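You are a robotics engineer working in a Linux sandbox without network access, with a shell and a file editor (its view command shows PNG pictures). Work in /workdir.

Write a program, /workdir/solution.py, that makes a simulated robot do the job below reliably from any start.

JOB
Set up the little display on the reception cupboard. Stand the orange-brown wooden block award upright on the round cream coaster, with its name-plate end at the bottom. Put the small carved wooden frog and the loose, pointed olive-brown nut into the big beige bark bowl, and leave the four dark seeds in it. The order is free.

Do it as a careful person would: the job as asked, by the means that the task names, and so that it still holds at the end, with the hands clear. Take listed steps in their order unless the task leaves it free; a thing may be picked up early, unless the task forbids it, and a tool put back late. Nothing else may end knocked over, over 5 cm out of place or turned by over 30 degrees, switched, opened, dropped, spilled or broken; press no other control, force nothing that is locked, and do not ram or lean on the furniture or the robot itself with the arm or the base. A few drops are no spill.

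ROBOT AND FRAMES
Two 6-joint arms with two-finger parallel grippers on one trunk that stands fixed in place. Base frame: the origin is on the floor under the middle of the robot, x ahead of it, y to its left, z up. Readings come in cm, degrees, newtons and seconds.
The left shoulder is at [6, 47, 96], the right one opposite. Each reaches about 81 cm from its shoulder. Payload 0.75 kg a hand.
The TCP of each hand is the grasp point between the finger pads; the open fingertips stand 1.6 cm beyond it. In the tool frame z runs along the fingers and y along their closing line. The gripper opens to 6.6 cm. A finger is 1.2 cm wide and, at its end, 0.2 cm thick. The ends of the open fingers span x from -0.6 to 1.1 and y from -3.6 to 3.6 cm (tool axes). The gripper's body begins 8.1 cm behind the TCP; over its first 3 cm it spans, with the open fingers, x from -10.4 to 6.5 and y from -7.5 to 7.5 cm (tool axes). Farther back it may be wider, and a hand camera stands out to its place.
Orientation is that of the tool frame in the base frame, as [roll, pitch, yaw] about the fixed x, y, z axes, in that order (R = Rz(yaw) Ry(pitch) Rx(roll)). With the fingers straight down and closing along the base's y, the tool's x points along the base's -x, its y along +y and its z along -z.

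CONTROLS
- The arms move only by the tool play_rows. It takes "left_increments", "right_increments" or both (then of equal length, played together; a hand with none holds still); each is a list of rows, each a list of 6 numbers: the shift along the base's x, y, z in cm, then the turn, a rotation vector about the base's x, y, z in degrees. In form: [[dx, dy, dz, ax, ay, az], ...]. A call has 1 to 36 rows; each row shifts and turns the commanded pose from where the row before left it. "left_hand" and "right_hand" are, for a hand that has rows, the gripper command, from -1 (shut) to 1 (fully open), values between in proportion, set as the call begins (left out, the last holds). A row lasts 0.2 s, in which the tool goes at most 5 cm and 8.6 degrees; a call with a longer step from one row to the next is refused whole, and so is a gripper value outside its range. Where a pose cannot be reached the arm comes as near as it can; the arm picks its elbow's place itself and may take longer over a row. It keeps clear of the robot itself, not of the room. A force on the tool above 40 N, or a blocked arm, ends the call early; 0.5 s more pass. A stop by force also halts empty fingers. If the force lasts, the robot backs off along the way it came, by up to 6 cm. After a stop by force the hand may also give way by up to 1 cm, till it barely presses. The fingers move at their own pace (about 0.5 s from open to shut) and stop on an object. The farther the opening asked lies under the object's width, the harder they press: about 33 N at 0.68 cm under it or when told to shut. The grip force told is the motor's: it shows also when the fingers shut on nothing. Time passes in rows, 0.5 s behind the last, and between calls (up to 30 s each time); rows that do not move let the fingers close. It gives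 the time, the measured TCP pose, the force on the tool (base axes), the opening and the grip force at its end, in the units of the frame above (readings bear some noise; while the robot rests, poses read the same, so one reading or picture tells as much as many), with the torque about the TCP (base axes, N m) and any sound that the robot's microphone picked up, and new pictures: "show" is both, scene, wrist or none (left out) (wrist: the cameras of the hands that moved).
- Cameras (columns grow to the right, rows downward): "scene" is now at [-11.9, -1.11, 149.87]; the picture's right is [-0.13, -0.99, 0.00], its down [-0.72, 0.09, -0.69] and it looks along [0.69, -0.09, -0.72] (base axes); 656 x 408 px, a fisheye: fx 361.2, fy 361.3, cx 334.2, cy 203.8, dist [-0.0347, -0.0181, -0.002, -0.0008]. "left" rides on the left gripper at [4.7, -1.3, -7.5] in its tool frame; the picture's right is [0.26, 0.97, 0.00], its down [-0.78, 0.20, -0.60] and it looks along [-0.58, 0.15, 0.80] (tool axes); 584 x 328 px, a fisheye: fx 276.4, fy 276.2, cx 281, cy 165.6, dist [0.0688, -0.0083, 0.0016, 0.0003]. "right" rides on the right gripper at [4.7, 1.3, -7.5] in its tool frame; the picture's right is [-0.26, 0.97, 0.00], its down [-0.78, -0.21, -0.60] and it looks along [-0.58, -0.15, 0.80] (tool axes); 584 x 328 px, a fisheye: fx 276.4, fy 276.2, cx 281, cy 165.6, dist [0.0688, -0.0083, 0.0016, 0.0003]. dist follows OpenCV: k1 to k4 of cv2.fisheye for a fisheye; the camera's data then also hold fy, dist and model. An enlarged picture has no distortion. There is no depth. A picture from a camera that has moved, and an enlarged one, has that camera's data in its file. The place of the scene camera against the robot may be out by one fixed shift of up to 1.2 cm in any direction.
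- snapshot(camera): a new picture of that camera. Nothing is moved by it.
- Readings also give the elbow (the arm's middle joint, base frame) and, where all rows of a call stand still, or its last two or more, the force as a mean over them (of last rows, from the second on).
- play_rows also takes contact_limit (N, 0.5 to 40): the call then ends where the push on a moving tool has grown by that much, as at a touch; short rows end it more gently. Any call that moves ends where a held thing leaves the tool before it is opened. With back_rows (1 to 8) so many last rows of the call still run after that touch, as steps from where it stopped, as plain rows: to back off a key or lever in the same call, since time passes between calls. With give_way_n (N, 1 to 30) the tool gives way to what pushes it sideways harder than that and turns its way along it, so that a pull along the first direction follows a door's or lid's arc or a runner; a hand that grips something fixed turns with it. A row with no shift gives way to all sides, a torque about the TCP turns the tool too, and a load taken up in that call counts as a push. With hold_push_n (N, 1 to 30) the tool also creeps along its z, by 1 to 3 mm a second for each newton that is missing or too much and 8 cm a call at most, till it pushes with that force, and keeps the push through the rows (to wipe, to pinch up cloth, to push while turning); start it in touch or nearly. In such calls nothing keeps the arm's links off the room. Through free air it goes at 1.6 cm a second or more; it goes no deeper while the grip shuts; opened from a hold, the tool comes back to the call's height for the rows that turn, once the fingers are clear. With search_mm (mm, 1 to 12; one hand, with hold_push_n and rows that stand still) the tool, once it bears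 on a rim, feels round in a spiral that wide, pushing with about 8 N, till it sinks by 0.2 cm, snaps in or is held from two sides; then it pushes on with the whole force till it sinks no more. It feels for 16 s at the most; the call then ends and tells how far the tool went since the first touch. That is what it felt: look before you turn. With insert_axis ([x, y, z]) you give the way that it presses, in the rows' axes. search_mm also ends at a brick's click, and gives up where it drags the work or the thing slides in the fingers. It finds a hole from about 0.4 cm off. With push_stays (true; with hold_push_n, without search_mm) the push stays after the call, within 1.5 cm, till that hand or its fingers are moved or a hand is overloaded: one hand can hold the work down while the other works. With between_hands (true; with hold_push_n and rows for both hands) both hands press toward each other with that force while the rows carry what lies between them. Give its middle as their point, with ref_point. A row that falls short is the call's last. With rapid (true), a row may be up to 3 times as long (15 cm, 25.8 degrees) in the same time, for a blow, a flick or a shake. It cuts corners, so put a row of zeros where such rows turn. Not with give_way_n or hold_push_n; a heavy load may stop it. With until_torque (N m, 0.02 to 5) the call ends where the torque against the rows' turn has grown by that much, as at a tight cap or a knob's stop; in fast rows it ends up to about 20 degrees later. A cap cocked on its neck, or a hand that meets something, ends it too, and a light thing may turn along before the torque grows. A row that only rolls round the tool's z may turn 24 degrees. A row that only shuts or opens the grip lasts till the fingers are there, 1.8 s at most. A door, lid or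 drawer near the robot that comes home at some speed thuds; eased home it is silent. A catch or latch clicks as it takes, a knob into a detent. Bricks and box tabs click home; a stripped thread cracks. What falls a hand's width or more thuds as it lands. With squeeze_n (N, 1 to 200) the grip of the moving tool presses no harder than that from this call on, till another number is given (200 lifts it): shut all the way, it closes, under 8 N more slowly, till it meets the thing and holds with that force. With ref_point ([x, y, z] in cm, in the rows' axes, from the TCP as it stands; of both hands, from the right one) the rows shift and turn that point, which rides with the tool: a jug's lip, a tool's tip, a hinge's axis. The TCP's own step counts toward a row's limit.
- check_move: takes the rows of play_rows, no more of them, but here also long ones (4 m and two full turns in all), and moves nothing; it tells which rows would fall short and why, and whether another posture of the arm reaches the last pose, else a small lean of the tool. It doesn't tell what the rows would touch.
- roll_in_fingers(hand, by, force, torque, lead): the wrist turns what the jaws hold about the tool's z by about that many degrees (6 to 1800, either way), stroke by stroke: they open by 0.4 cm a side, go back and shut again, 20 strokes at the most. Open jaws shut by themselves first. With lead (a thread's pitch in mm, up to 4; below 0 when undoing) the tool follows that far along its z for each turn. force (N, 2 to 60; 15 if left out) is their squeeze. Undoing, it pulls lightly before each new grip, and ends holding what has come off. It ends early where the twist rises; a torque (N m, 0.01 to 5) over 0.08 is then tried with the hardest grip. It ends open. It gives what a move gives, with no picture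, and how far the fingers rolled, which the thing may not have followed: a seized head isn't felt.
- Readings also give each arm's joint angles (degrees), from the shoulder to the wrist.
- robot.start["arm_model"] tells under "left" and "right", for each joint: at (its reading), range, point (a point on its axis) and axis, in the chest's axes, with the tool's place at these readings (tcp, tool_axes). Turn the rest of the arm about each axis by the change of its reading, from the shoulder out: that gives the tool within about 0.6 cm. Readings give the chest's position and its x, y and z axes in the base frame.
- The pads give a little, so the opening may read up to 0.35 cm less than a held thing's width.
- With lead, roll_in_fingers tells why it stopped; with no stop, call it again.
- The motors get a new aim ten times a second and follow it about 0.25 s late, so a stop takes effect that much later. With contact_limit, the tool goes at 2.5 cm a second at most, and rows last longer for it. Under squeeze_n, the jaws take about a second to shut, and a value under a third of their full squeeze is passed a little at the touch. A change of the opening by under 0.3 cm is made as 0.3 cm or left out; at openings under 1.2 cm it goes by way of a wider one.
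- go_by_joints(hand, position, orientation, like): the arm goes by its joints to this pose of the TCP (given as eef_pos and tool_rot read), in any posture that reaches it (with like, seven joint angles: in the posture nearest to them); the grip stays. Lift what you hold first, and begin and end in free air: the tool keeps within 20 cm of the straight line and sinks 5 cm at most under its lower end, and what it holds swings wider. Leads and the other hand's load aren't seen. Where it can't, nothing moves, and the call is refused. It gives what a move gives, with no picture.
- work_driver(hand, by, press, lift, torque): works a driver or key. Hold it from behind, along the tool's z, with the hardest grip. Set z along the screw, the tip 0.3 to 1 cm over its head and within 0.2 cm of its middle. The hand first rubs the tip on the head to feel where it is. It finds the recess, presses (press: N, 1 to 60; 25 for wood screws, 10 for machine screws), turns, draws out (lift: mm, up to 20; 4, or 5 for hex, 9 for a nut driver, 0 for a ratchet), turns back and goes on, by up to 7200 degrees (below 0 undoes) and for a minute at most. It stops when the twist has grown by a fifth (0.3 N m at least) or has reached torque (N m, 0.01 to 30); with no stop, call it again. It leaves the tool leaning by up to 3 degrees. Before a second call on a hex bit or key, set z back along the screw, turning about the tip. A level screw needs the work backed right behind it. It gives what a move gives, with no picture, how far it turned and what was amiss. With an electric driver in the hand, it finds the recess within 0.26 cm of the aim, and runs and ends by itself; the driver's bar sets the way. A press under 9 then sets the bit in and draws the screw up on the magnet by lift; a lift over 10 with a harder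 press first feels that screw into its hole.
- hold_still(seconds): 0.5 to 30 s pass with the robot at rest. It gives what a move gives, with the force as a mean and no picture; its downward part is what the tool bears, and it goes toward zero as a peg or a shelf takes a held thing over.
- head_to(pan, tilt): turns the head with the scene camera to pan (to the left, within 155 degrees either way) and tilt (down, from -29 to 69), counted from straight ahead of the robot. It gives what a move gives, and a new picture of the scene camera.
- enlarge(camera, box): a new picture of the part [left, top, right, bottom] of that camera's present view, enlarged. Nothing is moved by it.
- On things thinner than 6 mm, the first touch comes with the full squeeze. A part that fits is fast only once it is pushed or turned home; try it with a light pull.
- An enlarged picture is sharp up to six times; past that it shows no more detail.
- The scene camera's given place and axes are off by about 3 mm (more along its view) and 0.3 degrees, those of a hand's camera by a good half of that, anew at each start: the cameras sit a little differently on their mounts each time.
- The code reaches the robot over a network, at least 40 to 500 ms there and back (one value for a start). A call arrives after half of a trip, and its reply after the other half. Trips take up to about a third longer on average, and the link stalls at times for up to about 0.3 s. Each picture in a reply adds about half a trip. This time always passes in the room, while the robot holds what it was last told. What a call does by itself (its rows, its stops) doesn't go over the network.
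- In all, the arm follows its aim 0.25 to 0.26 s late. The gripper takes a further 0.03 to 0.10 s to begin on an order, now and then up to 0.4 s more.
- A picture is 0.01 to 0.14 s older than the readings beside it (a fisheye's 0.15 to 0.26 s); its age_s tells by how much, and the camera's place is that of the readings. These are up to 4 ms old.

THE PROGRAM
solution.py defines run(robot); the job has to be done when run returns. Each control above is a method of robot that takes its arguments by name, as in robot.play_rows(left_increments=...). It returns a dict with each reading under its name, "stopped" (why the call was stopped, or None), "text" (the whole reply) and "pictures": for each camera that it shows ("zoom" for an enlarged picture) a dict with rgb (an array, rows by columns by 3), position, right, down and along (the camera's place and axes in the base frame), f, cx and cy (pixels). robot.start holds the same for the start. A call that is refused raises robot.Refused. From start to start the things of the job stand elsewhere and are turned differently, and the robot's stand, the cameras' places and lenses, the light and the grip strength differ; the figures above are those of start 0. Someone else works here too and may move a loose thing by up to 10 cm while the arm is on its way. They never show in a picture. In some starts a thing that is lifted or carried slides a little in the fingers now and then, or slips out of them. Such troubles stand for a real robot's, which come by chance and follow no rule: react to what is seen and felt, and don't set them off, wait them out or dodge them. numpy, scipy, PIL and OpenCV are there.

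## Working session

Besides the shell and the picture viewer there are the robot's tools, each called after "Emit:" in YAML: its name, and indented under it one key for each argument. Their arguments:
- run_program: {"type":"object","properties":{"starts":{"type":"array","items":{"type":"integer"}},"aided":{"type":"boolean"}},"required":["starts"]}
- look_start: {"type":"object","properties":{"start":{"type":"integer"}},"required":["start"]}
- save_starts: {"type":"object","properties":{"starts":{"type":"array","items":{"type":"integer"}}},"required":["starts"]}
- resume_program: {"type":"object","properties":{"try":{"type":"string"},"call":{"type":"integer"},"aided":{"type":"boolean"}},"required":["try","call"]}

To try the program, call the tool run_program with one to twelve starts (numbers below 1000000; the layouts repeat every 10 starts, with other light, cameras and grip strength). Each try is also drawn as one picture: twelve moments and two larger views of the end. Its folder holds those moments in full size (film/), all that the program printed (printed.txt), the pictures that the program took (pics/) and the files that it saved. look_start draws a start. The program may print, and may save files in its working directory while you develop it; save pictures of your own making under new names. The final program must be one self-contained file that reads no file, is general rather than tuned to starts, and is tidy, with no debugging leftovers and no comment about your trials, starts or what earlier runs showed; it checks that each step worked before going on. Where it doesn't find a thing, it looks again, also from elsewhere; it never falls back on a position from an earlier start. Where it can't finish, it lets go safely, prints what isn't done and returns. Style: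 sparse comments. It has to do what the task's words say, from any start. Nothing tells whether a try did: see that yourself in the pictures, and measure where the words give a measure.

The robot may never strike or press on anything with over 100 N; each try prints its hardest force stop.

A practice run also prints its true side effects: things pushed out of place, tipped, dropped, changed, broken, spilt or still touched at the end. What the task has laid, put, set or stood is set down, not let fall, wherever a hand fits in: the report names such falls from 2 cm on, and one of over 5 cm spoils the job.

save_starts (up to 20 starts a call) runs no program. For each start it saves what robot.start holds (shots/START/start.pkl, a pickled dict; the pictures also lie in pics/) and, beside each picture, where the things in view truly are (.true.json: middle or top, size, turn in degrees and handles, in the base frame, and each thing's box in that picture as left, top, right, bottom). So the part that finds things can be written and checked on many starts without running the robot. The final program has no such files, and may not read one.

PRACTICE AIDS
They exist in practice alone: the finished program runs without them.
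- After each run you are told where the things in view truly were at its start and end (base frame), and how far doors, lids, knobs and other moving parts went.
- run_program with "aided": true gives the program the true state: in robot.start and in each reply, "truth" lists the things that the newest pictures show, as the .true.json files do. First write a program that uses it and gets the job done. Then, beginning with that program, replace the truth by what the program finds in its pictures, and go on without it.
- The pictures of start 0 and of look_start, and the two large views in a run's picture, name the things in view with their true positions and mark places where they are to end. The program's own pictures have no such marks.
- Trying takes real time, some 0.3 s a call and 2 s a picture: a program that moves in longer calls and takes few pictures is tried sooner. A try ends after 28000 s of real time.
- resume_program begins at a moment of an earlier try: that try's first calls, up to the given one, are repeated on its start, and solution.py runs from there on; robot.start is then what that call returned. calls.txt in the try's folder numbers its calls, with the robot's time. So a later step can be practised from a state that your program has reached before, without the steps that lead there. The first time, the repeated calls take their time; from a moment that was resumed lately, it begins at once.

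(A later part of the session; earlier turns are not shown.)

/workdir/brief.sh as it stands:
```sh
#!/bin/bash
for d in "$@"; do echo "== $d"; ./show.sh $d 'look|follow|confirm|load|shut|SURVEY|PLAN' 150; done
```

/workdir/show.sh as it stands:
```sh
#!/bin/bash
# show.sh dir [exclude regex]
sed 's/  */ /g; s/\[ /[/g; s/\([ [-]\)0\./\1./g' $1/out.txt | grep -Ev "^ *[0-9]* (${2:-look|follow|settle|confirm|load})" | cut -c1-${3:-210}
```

Emit:
run_program:
  starts: [20,21,22,23,24,25,26,27]
  aided: true

```text
start 20: the program ran to its end; ended at 353 s after 205 calls; force stops 0; side effects: none; picture: runs/014_start20/film.png
truly, at the start (base frame, cm): gum block award middle [49.7, 2.5, 76.2], turned -140.0 degrees; coaster middle [49.2, 26.3, 70.2], turned -100.0 degrees; wooden frog middle [43.9, -26.0, 72.5], turned 128.0 degrees; paperbark bowl middle [57.2, -13.8, 73.9], turned -135.0 degrees; bunya nut middle [57.2, 19.0, 71.2], turned -95.0 degrees; black bean seed middle [54.0, -17.0, 72.5], turned -135.0 degrees; black bean seed middle [54.0, -10.6, 72.5], turned 75.0 degrees; black bean seed middle [60.4, -17.0, 72.5], turned -65.0 degrees; black bean seed middle [60.4, -10.6, 72.5], turned 5.0 degrees
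truly, at the end (base frame, cm): gum block award middle [49.3, 26.3, 76.7], turned -143.0 degrees; coaster middle [49.3, 26.3, 70.2], turned -100.0 degrees; wooden frog middle [50.5, -14.5, 73.7], turned 92.0 degrees; paperbark bowl middle [57.2, -13.8, 73.9], turned -135.0 degrees; bunya nut middle [57.0, -6.5, 72.4], turned -53.0 degrees
truly, parts that move: map cupboard door turns from 0 (shut) to 100 (open) degrees: 0 at the start, 0 to 0 on the way, 0 at the end; leaflet cupboard door turns from 0 (shut) to 100 (open) degrees: 0 at the start, 0 to 0 on the way, 0 at the end; screen standby key slides from 0 (shut) to 3 (open) mm: -0 at the start, -0 to -0 on the way, -0 at the end; screen next key slides from 0 (shut) to 3 (open) mm: -0 at the start, -0 to -0 on the way, -0 at the end

start 21: the program ran to its end; ended at 337 s after 179 calls; force stops 0; side effects: none; picture: runs/014_start21/film.png
truly, at the start (base frame, cm): gum block award middle [42.1, -0.8, 76.2], turned -147.0 degrees; coaster middle [38.5, 20.4, 70.2], turned -169.0 degrees; wooden frog middle [44.4, -34.9, 72.5], turned -135.0 degrees; paperbark bowl middle [53.6, -17.3, 73.9], turned -135.0 degrees; bunya nut middle [44.0, 29.5, 71.2], turned 107.0 degrees; black bean seed middle [50.5, -14.1, 72.5], turned 75.0 degrees; black bean seed middle [50.4, -20.5, 72.5], turned -135.0 degrees
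truly, at the end (base frame, cm): gum block award middle [38.8, 20.1, 76.7], turned -147.0 degrees; coaster middle [38.6, 20.4, 70.2], turned -169.0 degrees; wooden frog middle [46.7, -17.3, 73.7], turned -87.0 degrees; paperbark bowl middle [53.5, -17.4, 73.9], turned -134.0 degrees; bunya nut middle [52.7, -10.2, 72.4], turned 177.0 degrees
truly, parts that move: map cupboard door turns from 0 (shut) to 100 (open) degrees: 0 at the start, 0 to 0 on the way, 0 at the end; leaflet cupboard door turns from 0 (shut) to 100 (open) degrees: 0 at the start, 0 to 0 on the way, 0 at the end; screen standby key slides from 0 (shut) to 3 (open) mm: -0 at the start, -0 to -0 on the way, -0 at the end; screen next key slides from 0 (shut) to 3 (open) mm: -0 at the start, -0 to -0 on the way, -0 at the end

start 22: the program ran to its end; ended at 415 s after 230 calls; force stops 0; side effects: none; picture: runs/014_start22/film.png
truly, at the start (base frame, cm): gum block award middle [42.9, 4.0, 76.2], turned 2.0 degrees; coaster middle [44.1, 26.7, 70.2], turned -21.0 degrees; wooden frog middle [44.4, -34.9, 72.5], turned -135.0 degrees; paperbark bowl middle [53.6, -17.3, 73.9], turned -135.0 degrees; bunya nut middle [55.7, 22.4, 71.2], turned 50.0 degrees; black bean seed middle [50.5, -14.1, 72.5], turned 75.0 degrees; black bean seed middle [50.5, -20.5, 72.5], turned -135.0 degrees; black bean seed middle [56.8, -14.2, 72.5], turned 5.0 degrees; black bean seed middle [56.8, -20.5, 72.5], turned -65.0 degrees
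truly, at the end (base frame, cm): gum block award middle [44.1, 26.6, 76.7], turned 1.0 degrees; coaster middle [44.2, 26.7, 70.2], turned -21.0 degrees; wooden frog middle [47.2, -17.2, 73.7], turned -87.0 degrees; paperbark bowl middle [53.5, -17.4, 73.9], turned -135.0 degrees; bunya nut middle [52.5, -25.0, 72.4], turned -3.0 degrees
truly, parts that move: map cupboard door turns from 0 (shut) to 100 (open) degrees: 0 at the start, 0 to 0 on the way, 0 at the end; leaflet cupboard door turns from 0 (shut) to 100 (open) degrees: 0 at the start, 0 to 0 on the way, 0 at the end; screen standby key slides from 0 (shut) to 3 (open) mm: -0 at the start, -0 to -0 on the way, -0 at the end; screen next key slides from 0 (shut) to 3 (open) mm: -0 at the start, -0 to -0 on the way, -0 at the end

start 23: the program ran to its end; ended at 259 s after 156 calls; force stops 1, the hardest at 40 N; side effects: carving was dropped, not set down; wooden frog was let fall 6 cm into its place; picture: runs/014_start23/film.png
truly, at the start (base frame, cm): gum block award middle [42.5, -2.2, 76.2], turned 29.0 degrees; coaster middle [45.9, 26.7, 70.2], turned -127.0 degrees; wooden frog middle [41.7, -31.3, 72.5], turned -94.0 degrees; paperbark bowl middle [53.6, -17.3, 73.9], turned -135.0 degrees; bunya nut middle [48.9, 11.3, 71.2], turned -77.0 degrees; black bean seed middle [50.5, -14.1, 72.5], turned 75.0 degrees; black bean seed middle [50.4, -20.5, 72.5], turned -135.0 degrees; black bean seed middle [56.8, -14.2, 72.5], turned 5.0 degrees; black bean seed middle [56.8, -20.5, 72.5], turned -65.0 degrees
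truly, at the end (base frame, cm): gum block award middle [46.3, 26.5, 76.7], turned 26.0 degrees; coaster middle [45.9, 26.6, 70.2], turned -127.0 degrees; wooden frog middle [51.9, -33.4, 71.2], turned -28.0 degrees; paperbark bowl middle [53.6, -17.3, 73.9], turned -135.0 degrees; bunya nut middle [46.5, -15.0, 72.4], turned -98.0 degrees
truly, parts that move: map cupboard door turns from 0 (shut) to 100 (open) degrees: 0 at the start, 0 to 0 on the way, 0 at the end; leaflet cupboard door turns from 0 (shut) to 100 (open) degrees: 0 at the start, 0 to 0 on the way, 0 at the end; screen standby key slides from 0 (shut) to 3 (open) mm: -0 at the start, -0 to -0 on the way, -0 at the end; screen next key slides from 0 (shut) to 3 (open) mm: -0 at the start, -0 to -0 on the way, -0 at the end

start 24: the program ran to its end; ended at 316 s after 184 calls; force stops 0; side effects: none; picture: runs/014_start24/film.png
truly, at the start (base frame, cm): gum block award middle [43.1, -0.8, 76.2], turned 93.0 degrees; coaster middle [43.2, 23.1, 70.2], turned -65.0 degrees; wooden frog middle [44.4, -34.9, 72.5], turned -135.0 degrees; paperbark bowl middle [53.6, -17.3, 73.9], turned -135.0 degrees; bunya nut middle [49.9, 14.2, 71.2], turned -57.0 degrees; black bean seed middle [50.5, -14.1, 72.5], turned 75.0 degrees; black bean seed middle [50.4, -20.5, 72.5], turned -135.0 degrees; black bean seed middle [56.8, -14.2, 72.5], turned 5.0 degrees; black bean seed middle [56.8, -20.5, 72.5], turned -65.0 degrees
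truly, at the end (base frame, cm): gum block award middle [43.4, 22.9, 76.7], turned 93.0 degrees; coaster middle [43.3, 23.1, 70.2], turned -65.0 degrees; wooden frog middle [51.9, -23.9, 73.7], turned -122.0 degrees; paperbark bowl middle [53.6, -17.3, 73.9], turned -135.0 degrees; bunya nut middle [46.9, -17.2, 72.4], turned -90.0 degrees
truly, parts that move: map cupboard door turns from 0 (shut) to 100 (open) degrees: 0 at the start, 0 to 0 on the way, 0 at the end; leaflet cupboard door turns from 0 (shut) to 100 (open) degrees: 0 at the start, 0 to 0 on the way, 0 at the end; screen standby key slides from 0 (shut) to 3 (open) mm: -0 at the start, -0 to -0 on the way, -0 at the end; screen next key slides from 0 (shut) to 3 (open) mm: -0 at the start, -0 to -0 on the way, -0 at the end

start 25: the program ran to its end; ended at 277 s after 160 calls; force stops 0; side effects: none; picture: runs/014_start25/film.png
truly, at the start (base frame, cm): gum block award middle [46.3, 3.2, 76.2], turned 117.0 degrees; coaster middle [47.5, 23.5, 70.2], turned -159.0 degrees; wooden frog middle [44.0, -30.1, 72.5], turned -44.0 degrees; paperbark bowl middle [57.2, -20.9, 73.9], turned -135.0 degrees; bunya nut middle [53.6, 6.8, 71.2], turned -100.0 degrees; black bean seed middle [54.0, -17.7, 72.5], turned 75.0 degrees; black bean seed middle [54.0, -24.0, 72.5], turned -135.0 degrees; black bean seed middle [60.4, -17.7, 72.5], turned 5.0 degrees; black bean seed middle [60.4, -24.1, 72.5], turned -65.0 degrees
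truly, at the end (base frame, cm): gum block award middle [47.2, 23.6, 76.7], turned 117.0 degrees; coaster middle [47.6, 23.4, 70.2], turned -159.0 degrees; wooden frog middle [58.1, -27.6, 73.7], turned -40.0 degrees; paperbark bowl middle [57.2, -20.9, 73.9], turned -135.0 degrees; bunya nut middle [49.7, -18.7, 72.4], turned -111.0 degrees
truly, parts that move: map cupboard door turns from 0 (shut) to 100 (open) degrees: 0 at the start, 0 to 0 on the way, 0 at the end; leaflet cupboard door turns from 0 (shut) to 100 (open) degrees: 0 at the start, 0 to 0 on the way, 0 at the end; screen standby key slides from 0 (shut) to 3 (open) mm: -0 at the start, -0 to -0 on the way, -0 at the end; screen next key slides from 0 (shut) to 3 (open) mm: -0 at the start, -0 to -0 on the way, -0 at the end

start 26: the program ran to its end; ended at 280 s after 161 calls; force stops 0; side effects: none; picture: runs/014_start26/film.png
truly, at the start (base frame, cm): gum block award middle [37.8, 2.3, 76.2], turned 52.0 degrees; coaster middle [40.0, 21.2, 70.2], turned -132.0 degrees; wooden frog middle [44.4, -34.9, 72.5], turned -135.0 degrees; paperbark bowl middle [53.6, -17.3, 73.9], turned -135.0 degrees; bunya nut middle [51.5, 9.2, 71.2], turned 21.0 degrees; black bean seed middle [50.5, -20.5, 72.5], turned -135.0 degrees; black bean seed middle [50.5, -14.1, 72.5], turned 75.0 degrees; black bean seed middle [56.8, -14.2, 72.5], turned 5.0 degrees; black bean seed middle [56.8, -20.5, 72.5], turned -65.0 degrees
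truly, at the end (base frame, cm): gum block award middle [40.2, 20.9, 76.7], turned 51.0 degrees; coaster middle [40.1, 21.2, 70.2], turned -132.0 degrees; wooden frog middle [46.5, -17.3, 73.7], turned -87.0 degrees; paperbark bowl middle [53.5, -17.4, 73.9], turned -136.0 degrees; bunya nut middle [53.8, -24.1, 72.4], turned 4.0 degrees
truly, parts that move: map cupboard door turns from 0 (shut) to 100 (open) degrees: 0 at the start, 0 to 0 on the way, 0 at the end; leaflet cupboard door turns from 0 (shut) to 100 (open) degrees: 0 at the start, 0 to 0 on the way, 0 at the end; screen standby key slides from 0 (shut) to 3 (open) mm: -0 at the start, -0 to -0 on the way, -0 at the end; screen next key slides from 0 (shut) to 3 (open) mm: -0 at the start, -0 to -0 on the way, -0 at the end

start 27: the program ran to its end; ended at 311 s after 163 calls; force stops 0; side effects: none; picture: runs/014_start27/film.png
truly, at the start (base frame, cm): gum block award middle [44.2, 6.2, 76.2], turned 65.0 degrees; coaster middle [39.5, 13.9, 70.2], turned -52.0 degrees; wooden frog middle [41.6, -33.3, 72.5], turned 36.0 degrees; paperbark bowl middle [53.6, -17.3, 73.9], turned -135.0 degrees; bunya nut middle [55.6, 7.0, 71.2], turned 11.0 degrees; black bean seed middle [50.5, -14.1, 72.5], turned 75.0 degrees; black bean seed middle [50.5, -20.5, 72.5], turned -135.0 degrees; black bean seed middle [56.8, -14.2, 72.5], turned 5.0 degrees; black bean seed middle [56.8, -20.5, 72.5], turned -65.0 degrees
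truly, at the end (base frame, cm): gum block award middle [39.7, 13.8, 76.7], turned 65.0 degrees; coaster middle [39.6, 13.8, 70.2], turned -52.0 degrees; wooden frog middle [47.3, -17.8, 73.7], turned 84.0 degrees; paperbark bowl middle [53.6, -17.3, 73.9], turned -135.0 degrees; bunya nut middle [54.2, -24.1, 72.4], turned -3.0 degrees
truly, parts that move: leaflet cupboard door turns from 0 (shut) to 100 (open) degrees: 0 at the start, 0 to 0 on the way, 0 at the end; screen standby key slides from 0 (shut) to 3 (open) mm: -0 at the start, -0 to -0 on the way, -0 at the end; screen next key slides from 0 (shut) to 3 (open) mm: -0 at the start, -0 to -0 on the way, -0 at the end
```

```bash
cd /workdir && ./brief.sh runs/014_* ; ls runs/014_start23; wc -l src/*.py
```

```text
== runs/014_start20
 33 lower [.2 -. -.7] calls 3 base z 70.00
 74 lower [.1 -. -.8] calls 4 base z 70.53
118 lower [-. -.2 -.9] calls 4 base z 69.88
138 settle [-.2 -.5 .6] -> [.3 .4 .5] .4 calls 2
159 lower [.2 .1 -.6] calls 3 base z 71.39
164 WEAK nut [57.5 -6.4 72.4] y35 s0.45 ('nut', .45) moved [.1 .4 . ]
197 lower [.2 .2 -.8] calls 4 base z 71.26
205 END clock 353 cpu 95
== runs/014_start21
 19 settle [-.7 -.1 3.9] -> [-.1 .2 -.4] .4 calls 4
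 46 lower [.2 -.1 -1.1] calls 4 base z 70.31
 92 lower [.3 -.1 -1.1] calls 4 base z 69.68
113 settle [-.1 -.2 .8] -> [.1 .2 .4] .6 calls 2
132 lower [.3 .2 -.9] calls 3 base z 71.18
137 WEAK nut [52.7 -9.8 72.4] y-95 s0.41 ('nut', .41) moved [.1 .1 -. ]
171 lower [.1 . -.8] calls 4 base z 71.24
179 END clock 337 cpu 77
== runs/014_start22
 39 there is no room for the nut
 45 there is no room for the nut
 66 lower [.2 -.1 -.6] calls 3 base z 70.29
107 lower [.1 -. -.5] calls 3 base z 70.80
142 lower [. -.1 -.8] calls 3 base z 70.01
183 lower [.2 -. -.8] calls 3 base z 71.14
222 lower [.1 .1 -.9] calls 4 base z 71.27
230 END clock 415 cpu 106
== runs/014_start23
 20 STOP 37.5 stopped in row 3 (left hand): the force on the tool passed its limit at 40 N (the readings
 20 the left arm was stopped: stopped in row 3 (left hand): the force on the tool passed its limit at 40 N (the readings are from after the stop); the
 46 lower [.2 -.1 -.7] calls 4 base z 70.67
 79 lower [.2 -.2 -.4] calls 3 base z 70.49
104 SLID nut d [.2 -.1 -.5] [4.8 -.8 5.5] w 2.62 at [40.2 -. 73.7] sc0.75 true [40.8, -2.1, 73.3] 1
119 lower [. .2 -.1] calls 2 base z 71.80
141 STOP 237.8 stopped in row 7 (right hand): the held thing left the tool; the commanded pose is now the
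141 the frog slipped out of the fingers
146 nothing that is left can be found and reached
148 nothing that is left can be found and reached
150 nothing that is left can be found and reached
152 nothing that is left can be found and reached
154 nothing that is left can be found and reached
156 nothing that is left can be found and reached
156 not done: frog
156 END clock 245 cpu 67
== runs/014_start24
 28 lower [.2 -.1 -.6] calls 3 base z 70.15
 68 lower [.1 -.1 -.7] calls 3 base z 70.59
101 lower [.1 -.3 -.7] calls 3 base z 70.05
141 lower [.1 .1 -.5] calls 3 base z 71.62
146 WEAK nut [46.5 -16.4 72.4] y172 s0.33 ('nut', .33) moved [.3 .1 -. ]
176 lower [.1 .1 -.8] calls 3 base z 71.27
184 END clock 316 cpu 68
== runs/014_start25
 19 SLID award d [1.1 .1 1.7] [.1 1.8 .2] w 3.98 at [46.5 4.1 76.4] sc0.71 true [46.3, 3.6, 76.3] 0
 22 SLID award d [.7 . 1.7] [. .9 .2] w 3.98 at [43.7 7.7 76.1] sc0.64 true [43.5, 7.4, 76.3] 1
 43 lower [.1 . -1. ] calls 4 base z 70.34
 76 lower [.2 -.2 -1. ] calls 4 base z 69.82
115 lower [.2 .1 -.6] calls 3 base z 71.25
120 WEAK nut [49.6 -18.3 72.4] y-19 s0.32 ('nut', .32) moved [.1 . -. ]
152 lower [.2 . -.7] calls 3 base z 71.23
160 END clock 276 cpu 58
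== runs/014_start26
 41 lower [.1 -. -1. ] calls 4 base z 70.41
 74 lower [.2 -.2 -.7] calls 3 base z 70.09
115 lower [.1 .1 -.9] calls 3 base z 71.14
153 lower [.1 . -1. ] calls 4 base z 71.07
161 END clock 279 cpu 61
== runs/014_start27
 36 lower [.1 -.1 -1. ] calls 4 base z 70.38
 71 lower [.1 -.1 -.9] calls 3 base z 69.97
114 lower [.2 .1 -1. ] calls 4 base z 70.81
155 lower [.2 .1 -.7] calls 4 base z 71.18
163 END clock 310 cpu 79
calls.txt
film
film.png
moves.pkl
out.txt
pics
printed.txt
solution.py
v005_head0.jpg
v005_head1.jpg
v008_look.jpg
v010_look.jpg
v012_look.jpg
v019_load.jpg
v022_load.jpg
v024_load.jpg
v026_load.jpg
v028_load.jpg
v030_load.jpg
v032_load.jpg
v034_load.jpg
v036_load.jpg
v039_load.jpg
v039_look.jpg
v051_look.jpg
v054_head0.jpg
v054_head1.jpg
v057_look.jpg
v059_look.jpg
v066_load.jpg
v068_load.jpg
v070_load.jpg
v072_load.jpg
v073_load.jpg
v073_look.jpg
v084_look.jpg
v087_head0.jpg
v087_head1.jpg
v090_look.jpg
v092_look.jpg
v094_look.jpg
v104_load.jpg
v106_load.jpg
v108_load.jpg
v110_load.jpg
v113_load.jpg
v113_look.jpg
v124_look.jpg
v127_head0.jpg
v127_head1.jpg
v130_look.jpg
v132_look.jpg
v140_load.jpg
v146_head0.jpg
v146_head1.jpg
v148_head0.jpg
v148_head1.jpg
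v150_head0.jpg
v150_head1.jpg
v152_head0.jpg
v152_head1.jpg
v154_head0.jpg
v154_head1.jpg
v156_head0.jpg
v156_head1.jpg
views.pkl
   46 src/00_head.py
  190 src/10_shapes.py
  206 src/20_vision.py
  158 src/30_find.py
  179 src/40_arm.py
  232 src/50_plan.py
  406 src/60_job.py
 1417 total
```

```bash
cd /workdir && cat src/60_job.py
```

```text
# ---------------------------------------------------------------- the job

PARKED = {'left': np.array([28.0, 48, 108]), 'right': np.array([28.0, -52, 108])}
NAMES = ('bowl', 'award', 'coaster', 'frog', 'nut')
LIFT = 2.0
Plan = collections.namedtuple('Plan', 'cost arm name goal grasp spot')


class Job:
    def __init__(self, robot):
        self.robot = robot
        self.arms = [Arm(robot, side) for side in PARKED]
        self.world = {}
        self.head = None
        self.moves = collections.Counter()
        self.handled = set()

    def others(self, *names):
        return [t for name, t in self.world.items() if name not in names]

    # ------------------------------------------------------------ state

    def in_bowl(self, thing):
        return 'bowl' in self.world and norm((thing.pos - self.world['bowl'].pos)[:2]) < 11.5

    def is_done(self, name):
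        thing = self.world.get(name)
        if thing is None:
            return False
        if name != 'award':
            return self.in_bowl(thing)
        coaster = self.world.get('coaster')
        return bool(coaster) and thing.rot[2, 2] > 0.97 and norm((thing.pos - coaster.pos)[:2]) < 1.3

    def undone(self):
        return [name for name in ('award', 'nut', 'frog') if not self.is_done(name)]

    # ------------------------------------------------------------ looking

    def head_views(self):
        if self.head is None:
            self.head = View(self.robot.head_to(pan=0, tilt=52)['pictures']['scene'])
        views = []
        for y in (22, -22):
            u, v = self.head.project(np.array([50, y, TOP + 2]))
            box = [int(u - 100), int(v - 100), int(u + 100), int(v + 100)]
            views.append(View(self.robot.enlarge(camera='scene', box=box)['pictures']['zoom']))
        if 'cupboard' not in self.world:
            cupboard = find_cupboard(views)
            if cupboard.score < 0.5:
                self.head = None
                raise Trouble('the cupboard was not made out')
            self.world['cupboard'] = cupboard
        for view in views:
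            take_colours(view, self.world)
        return views

    def track(self, view, name, radius=1.5, yaws=(0,), extra=()):
        """The thing's best fit near its last pose; None if that place is out of sight."""
        thing, others = self.world[name], [*self.others(name), *extra]
        if rate(view, thing, others)[1] < 0.4:
            return None
        places = thing.pos + grid(*[span(-radius, radius, 0.5)] * 2, [-rest_height(thing.kind, thing.rot)])
        fit = find(view, thing.kind, places, [turn(0, 0, a) @ thing.rot for a in yaws], others, 0.5)
        return fit or Thing(thing.kind, thing.pos, thing.rot)

    def find_anywhere(self, views, name):
        fit = find_on_top(views, name, self.world)
        if name in self.handled - {'award'} and 'bowl' in self.world:
            inside = best_of(views, name, bowl_floor(self.world['bowl'], 0.6),
                             rotations(name, [np.eye(3), *FALLEN[name]]), self.others(name))
            if inside and inside.score > (fit.score if fit else 0.5):
                return inside
        return fit

    def update(self, name, fit):
        """Enters a thing in the map; what lies in the bowl goes along with it."""
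        if name == 'bowl' and name in self.world:
            shift = fit.pos - self.world[name].pos
            self.world.update({k: t.at(t.pos + shift) for k, t in self.world.items() if self.in_bowl(t)})
        self.world[name] = fit

    def refresh(self, views, name):
        known = self.world.get(name)
        if known:
            fits = list(filter(None, (self.track(view, name, 0.5) for view in views)))
            fit = max(fits, key=lambda t: t.score, default=None)
            if fit is None or fit.score > GOOD[name]:
                if fit and norm(fit.pos - known.pos) > 0.6:
                    self.update(name, fit)
                return
        fit = self.find_anywhere(views, name)
        if fit:
            self.update(name, fit)
        elif known and name not in ('bowl', 'coaster'):
            del self.world[name]

    def survey(self):
        """Brings the map up to date from the head camera, with the arms out of the way."""
        for arm in self.arms:
            self.park(arm)
        views = self.head_views()
        for name in NAMES:
            if name == 'award' or not (name in ('frog', 'nut') and self.is_done(name)):
                self.refresh(views, name)
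            if name == 'bowl' and name in self.world:
                find_seeds(views, self.world)
        self.scout()

    def scout(self):
        """Looks with the hand cameras for what the head camera does not show."""
        cupboard, award, bowl = (self.world.get(name) for name in ('cupboard', 'award', 'bowl'))
        points = [t.pos + way * unit((t.pos - self.head.pos) * [1, 1, 0]) for t, way in ((award, 9), (bowl, -3)) if t]
        points += list(grid([15], [12, -12, 30, -34], [0]) @ cupboard.rot.T + cupboard.pos)
        for point in points:
            missing = [name for name in NAMES if name not in self.world]
            if not missing:
                return
            point = np.r_[point[:2], TOP + 2]
            arm = self.arms[int(point[1] < -3)]
            try:
                self.travel(arm, *vantage(arm, point, 19, DOWN, self.others()))
            except Trouble:
                continue
            view = self.look(arm)
            for name in missing:
                self.refresh([view], name)
            self.park(arm)

    def look(self, arm):
        view = arm.picture()
        if arm.load:
            self.check_load(arm, view)
            view.blind |= widened(silhouette(view, arm.held.skin), 10)
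        arm.locate(view, self.others())
        take_colours(view, self.world)
        return view

    def check_load(self, arm, view):
        """Measures how the load sits in the fingers; tells how far it has slid."""
        held, axes, before = arm.held, np.kron(np.eye(2), arm.rot), arm.load
        if held.kind == 'award':
            line = placed(grid([0], [arm.sign * 2.1], span(-4.5, 1.5, 0.1)), arm.pos, arm.rot)
            sunk = 0.1 * (held.distance(line) < 0.3).sum() - 0.8 - covered_length(view, line)
            if sunk > 0.8:
                held = held.at(held.pos - UP * sunk)
        free = 8 if held.kind == 'nut' else 1
        doubt = axes @ spreads(0.3, 0.08, 0.3, free, 4, free) @ axes.T + spreads(0, 0, 0.6, 0, 0, 0)
        fit = register(view, [held], arm.pos, doubt, 3)
        if fit.score > max(backing(view, [held], slack=3), 0.3):
            held = held.nudged(fit.motion, arm.pos)
        arm.load = held.seen_from(arm.pos, arm.rot)
        return norm(arm.load.pos - before.pos)

    def confirm(self, view, name, radius, yaws):
        fit = self.track(view, name, radius, yaws)
        if fit and fit.score > 0.3:
            self.world[name] = fit
        elif not self.in_bowl(self.world[name]):
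            raise Trouble(f'the {name} is not where it was seen')

    def get_bearings(self, arm):
        """Finds out where the hand truly is, from well above the things on its side."""
        mine = sorted(self.others('cupboard'), key=lambda t: norm(t.pos - arm.shoulder))[:3]
        point = np.r_[np.mean([t.pos[:2] for t in mine], 0), TOP + 2]
        for distance, yaw in ((21, 0), (18, 50), (21, -50)):
            if not arm.located:
                self.travel(arm, *vantage(arm, point, distance, turn(0, 0, yaw) @ DOWN, self.others()))
                self.look(arm)
        if not arm.located:
            raise Trouble(f'the {arm.side} hand camera does not show the things as mapped')

    # ------------------------------------------------------------ moving

    def way(self, arm, pos, rot):
        way = route(arm, (arm.pos, arm.rot), (pos, rot), arm.load, arm.width, self.others())
        if way is None:
            raise Trouble(f'the {arm.side} hand finds no clear way')
        return way

    def travel(self, arm, pos, rot):
        arm.follow(*self.way(arm, pos, rot), FAST)

    def lift(self, arm):
        for _ in range(3):
            missing = TOP + LIFT - arm.held.skin[:, 2].min()
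            if missing > 0.4:
                arm.rise(missing)

    def carry(self, arm, pos, rot):
        """Goes in short stages and looks at the load after each; tells whether it got there without sliding."""
        path, rots = self.way(arm, pos, rot)
        length = norm(np.diff(path, axis=0)).sum()
        stages = int(min(1 + length / (4 if arm.load.kind == 'award' else 7), len(path)))
        for stage in zip(np.array_split(path, stages), np.array_split(rots, stages)):
            arm.follow(*stage, CARRY)
            if self.check_load(arm, arm.picture()) > 0.7:
                return False
        return True

    def park(self, arm):
        if norm(arm.pos - PARKED[arm.side]) < 4:
            return
        if 'cupboard' in self.world:
            self.travel(arm, PARKED[arm.side], DOWN)
        else:
            arm.line(PARKED[arm.side], DOWN, FAST)

    def spots(self, arm, thing, goal):
        """Where the thing may go: on the coaster, in the bowl, or on the top if the goal is an arm to fetch it."""
        things = self.others(thing.kind)
        if goal == 'coaster':
            return Spots(thing, self.world['coaster'].pos[None] + UP * 0.25, 10, things, 1.5)
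        if goal == 'bowl':
            bowl = self.world['bowl']
            places = np.vstack([ring(r, Bowl.floor - Bowl.half[2], 48)[0] for r in span(6, 9, 0.5)]) + bowl.pos
            return Spots(thing, places[norm(places - arm.shoulder) < norm(bowl.pos - arm.shoulder) + 8], 12,
                         things, 2 * Bowl.half[2] - Bowl.floor + 1.8)
        places = top_points(self.world['cupboard'], 2.5, 6, 20)
        places = places[np.maximum(norm(places - arm.shoulder), norm(places - goal.shoulder)) < 75]
        later = things
        if 'coaster' in self.world:
            coaster = self.world['coaster']
            places = places[norm(places - coaster.pos) > 10]
            if thing.kind != 'award' and 'award' in self.world:
                lane = np.linspace(coaster.pos, self.world['award'].pos, 12)
                places = places[norm((places[:, None] - lane)[..., :2]).min(1) > 7.5]
                later = self.others(thing.kind, 'award') + [Thing('award', coaster.pos + UP * 6.5, turn(0, 0, yaw))
                                                            for yaw in (0, 90)]
        spots = Spots(thing, places[np.argsort(norm(places - thing.pos))[:80]], 20, things, 1.5)
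        spots.cost += fetch_cost(goal, spots, later) + 0.02 * norm(spots.pos - thing.pos)
        return spots

    def plan(self, arm, name, goal):
        thing, things = self.world[name], self.others(name)
        options = grasps(arm, thing, things)
        if not options:
            return None
        spots, best = self.spots(arm, thing, goal), None
        for grasp in options:
            if best and grasp.cost > best.cost:
                break
            load = gripped(thing, grasp.pos, grasp.rot)
            i, cost = setting(arm, load, grasp.rot, spots, things)
            cost += grasp.cost + 0.25 * (angle_between(grasp.rot, arm.rot) / 90) ** 2
            if i is None or (best and cost > best.cost):
                continue
            pos, rot = spots.hand(i, load)
            if route(arm, (grasp.pos + UP * LIFT, grasp.rot), (pos + UP * spots.rise, rot), load, 3, things):
                best = Plan(cost, arm, name, goal, grasp, spots.at(i))
        return best

    def best_plan(self, name):
        goal = 'coaster' if name == 'award' else 'bowl'
        if name not in self.world or goal not in self.world:
            return None
        near, far = sorted(self.arms, key=lambda arm: norm(arm.shoulder - self.world[goal].pos))
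        best, lowest = None, np.inf
        again = self.moves[name]
        for arm, to, extra in ((near, goal, 0), (far, near, 2.5 + again), (near, near, 2.5 + 3 * again),
                               (far, far, 4.5 + 5 * again)):
            plan = self.plan(arm, name, to) if extra < lowest else None
            if plan and plan.cost + extra < lowest:
                best, lowest = plan, plan.cost + extra
        return best

    def next_plan(self):
        """The award goes first, unless it would then stand in the way of the nut."""
        names = self.undone()
        if 'award' in names and 'nut' in names and 'nut' in self.world:
            plan, nut, left = self.best_plan('award'), self.world['nut'], self.arms[0]
            if plan:
                now, later = (min((g.cost for g in grasps(left, nut, self.others('nut', 'award') + [award])),
                                  default=LIMIT) for award in (self.world['award'], plan.spot))
                if later < now + 0.7:
                    return plan
            names = ['nut', 'award', *names[2:]]
        return next(filter(None, map(self.best_plan, names)), None)

    def pick(self, plan):
        arm, name = plan.arm, plan.name
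        arm.grip(OPEN)
        self.get_bearings(arm)
        self.travel(arm, *vantage(arm, plan.grasp.pos, 13, plan.grasp.rot, self.others()))
        self.confirm(self.look(arm), name, 2.0, span(-20, 20, 10) if name == 'award' else span(0, 345, 15))
        plan = self.plan(arm, name, plan.goal)
        if plan is None:
            raise Trouble(f'the {name} cannot be taken where it is')
        seen = self.world[name]
        self.travel(arm, plan.grasp.pos + plan.grasp.rot @ [1.0, 0, -6], plan.grasp.rot)
        self.confirm(self.look(arm), name, 1.5, span(-20, 20, 10))
        thing = self.world[name]
        if norm(thing.pos - seen.pos) > 1.5 or angle_between(thing.rot, seen.rot) > 25:
            raise Trouble(f'the {name} has moved')
        change = thing.rot @ seen.rot.T
        pos, rot = thing.pos + change @ (plan.grasp.pos - seen.pos), change @ plan.grasp.rot
        if plan.grasp.opening < OPEN:
            arm.grip(plan.grasp.opening)
        arm.engaged = True
        arm.reach(pos - 4.8 * rot[:, 2], rot, 0.35)
        arm.reach(pos - 0.8 * rot[:, 2], rot, 0.2)
        arm.reach(pos, rot, 0.25, 1)
        arm.grip(0)
        width = grip_line(thing)[2]
        if not width - 1.0 < arm.width < width + 0.9:
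            raise Trouble(f'the fingers closed to {arm.width:.1f} cm, not on the {name}')
        arm.load = gripped(self.world.pop(name), arm.pos, arm.rot)
        arm.held_width, arm.goal = arm.width, plan.goal
        self.handled.add(name)
        self.lift(arm)
        self.check_load(arm, arm.picture())

    def check_goal(self, arm, goal):
        """Looks whether the goal has been moved, and how the load and the hand stand to it."""
        if goal in ('bowl', 'coaster'):
            fit = find_on_top(self.head_views(), goal, {**self.world, 'load': arm.held})
            if fit and norm(fit.pos - self.world[goal].pos) > 0.8:
                self.update(goal, fit)
        view = self.look(arm)
        for name in [name for name, t in self.world.items() if t.kind == 'seed']:
            fit = self.track(view, name, 0.5)
            if fit and fit.score > GOOD['seed']:
                self.world[name] = fit

    def put(self, arm, goal):
        """Carries the load to the goal and sets it down there."""
        name, arrived = arm.load.kind, False
        for _ in range(8):
            self.lift(arm)
            spots = self.spots(arm, arm.held, goal)
            if arrived:
                spots.cost += 0.3 * norm((spots.pos - arm.held.pos)[:, :2])
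            i, _ = setting(arm, arm.load, arm.rot, spots, self.others())
            if i is None:
                raise Trouble(f'there is no room for the {name}')
            pos, rot = spots.hand(i, arm.load)
            above = pos + UP * spots.rise
            if arrived and norm((above - arm.pos)[:2]) < 2 and angle_between(rot, arm.rot) < 15:
                break
            arrived = self.carry(arm, above, rot)
            if arrived:
                self.check_goal(arm, goal)
        else:
            raise Trouble(f'the {name} does not come to its place')
        arm.reach(above, rot, 0.3)
        arm.reach(pos + UP * 0.8, rot, 0.2, 2)
        arm.lower(3.0)
        self.world[name] = spots.at(i)
        self.let_go(arm)
        self.travel(arm, *vantage(arm, spots.pos[i] + UP * (4 if name == 'award' else 0), 12, arm.rot, self.others()))
        arm.grip(OPEN)
        self.confirm(self.look(arm), name, 2.0, span(-30, 30, 10))

    def let_go(self, arm):
        arm.load = None
        arm.grip(min(arm.width + 1.2, OPEN))
        arm.rise(6)
        arm.engaged = False

    def free(self, arm):
        """After trouble: sets down what the hand still holds, as well as it can, and takes the hand off."""
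        for goal in (arm.goal, arm):
            try:
                if arm.load:
                    self.put(arm, goal)
            except Trouble as trouble:
                print(trouble)
        if arm.load:
            arm.lower(15)
        if arm.engaged:
            self.let_go(arm)

    def step(self):
        """Moves one thing; tells whether there was anything left to do."""
        for arm in self.arms:
            self.free(arm)
        self.survey()
        if not self.undone():
            return False
        plan = self.next_plan()
        if plan is None:
            raise Trouble('nothing that is left can be found and reached')
        self.pick(plan)
        self.put(plan.arm, plan.goal)
        self.moves[plan.name] += 1
        return True

    def run(self):
        for _ in range(10):
            try:
                if not self.step():
                    return
            except (Trouble, self.robot.Refused) as trouble:
                print(trouble)
        for arm in self.arms:
            try:
                self.free(arm)
                self.park(arm)
            except (Trouble, self.robot.Refused) as trouble:
                print(trouble)
        if self.undone():
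            print('not done:', ', '.join(self.undone()))


def run(robot):
    Job(robot).run()
```

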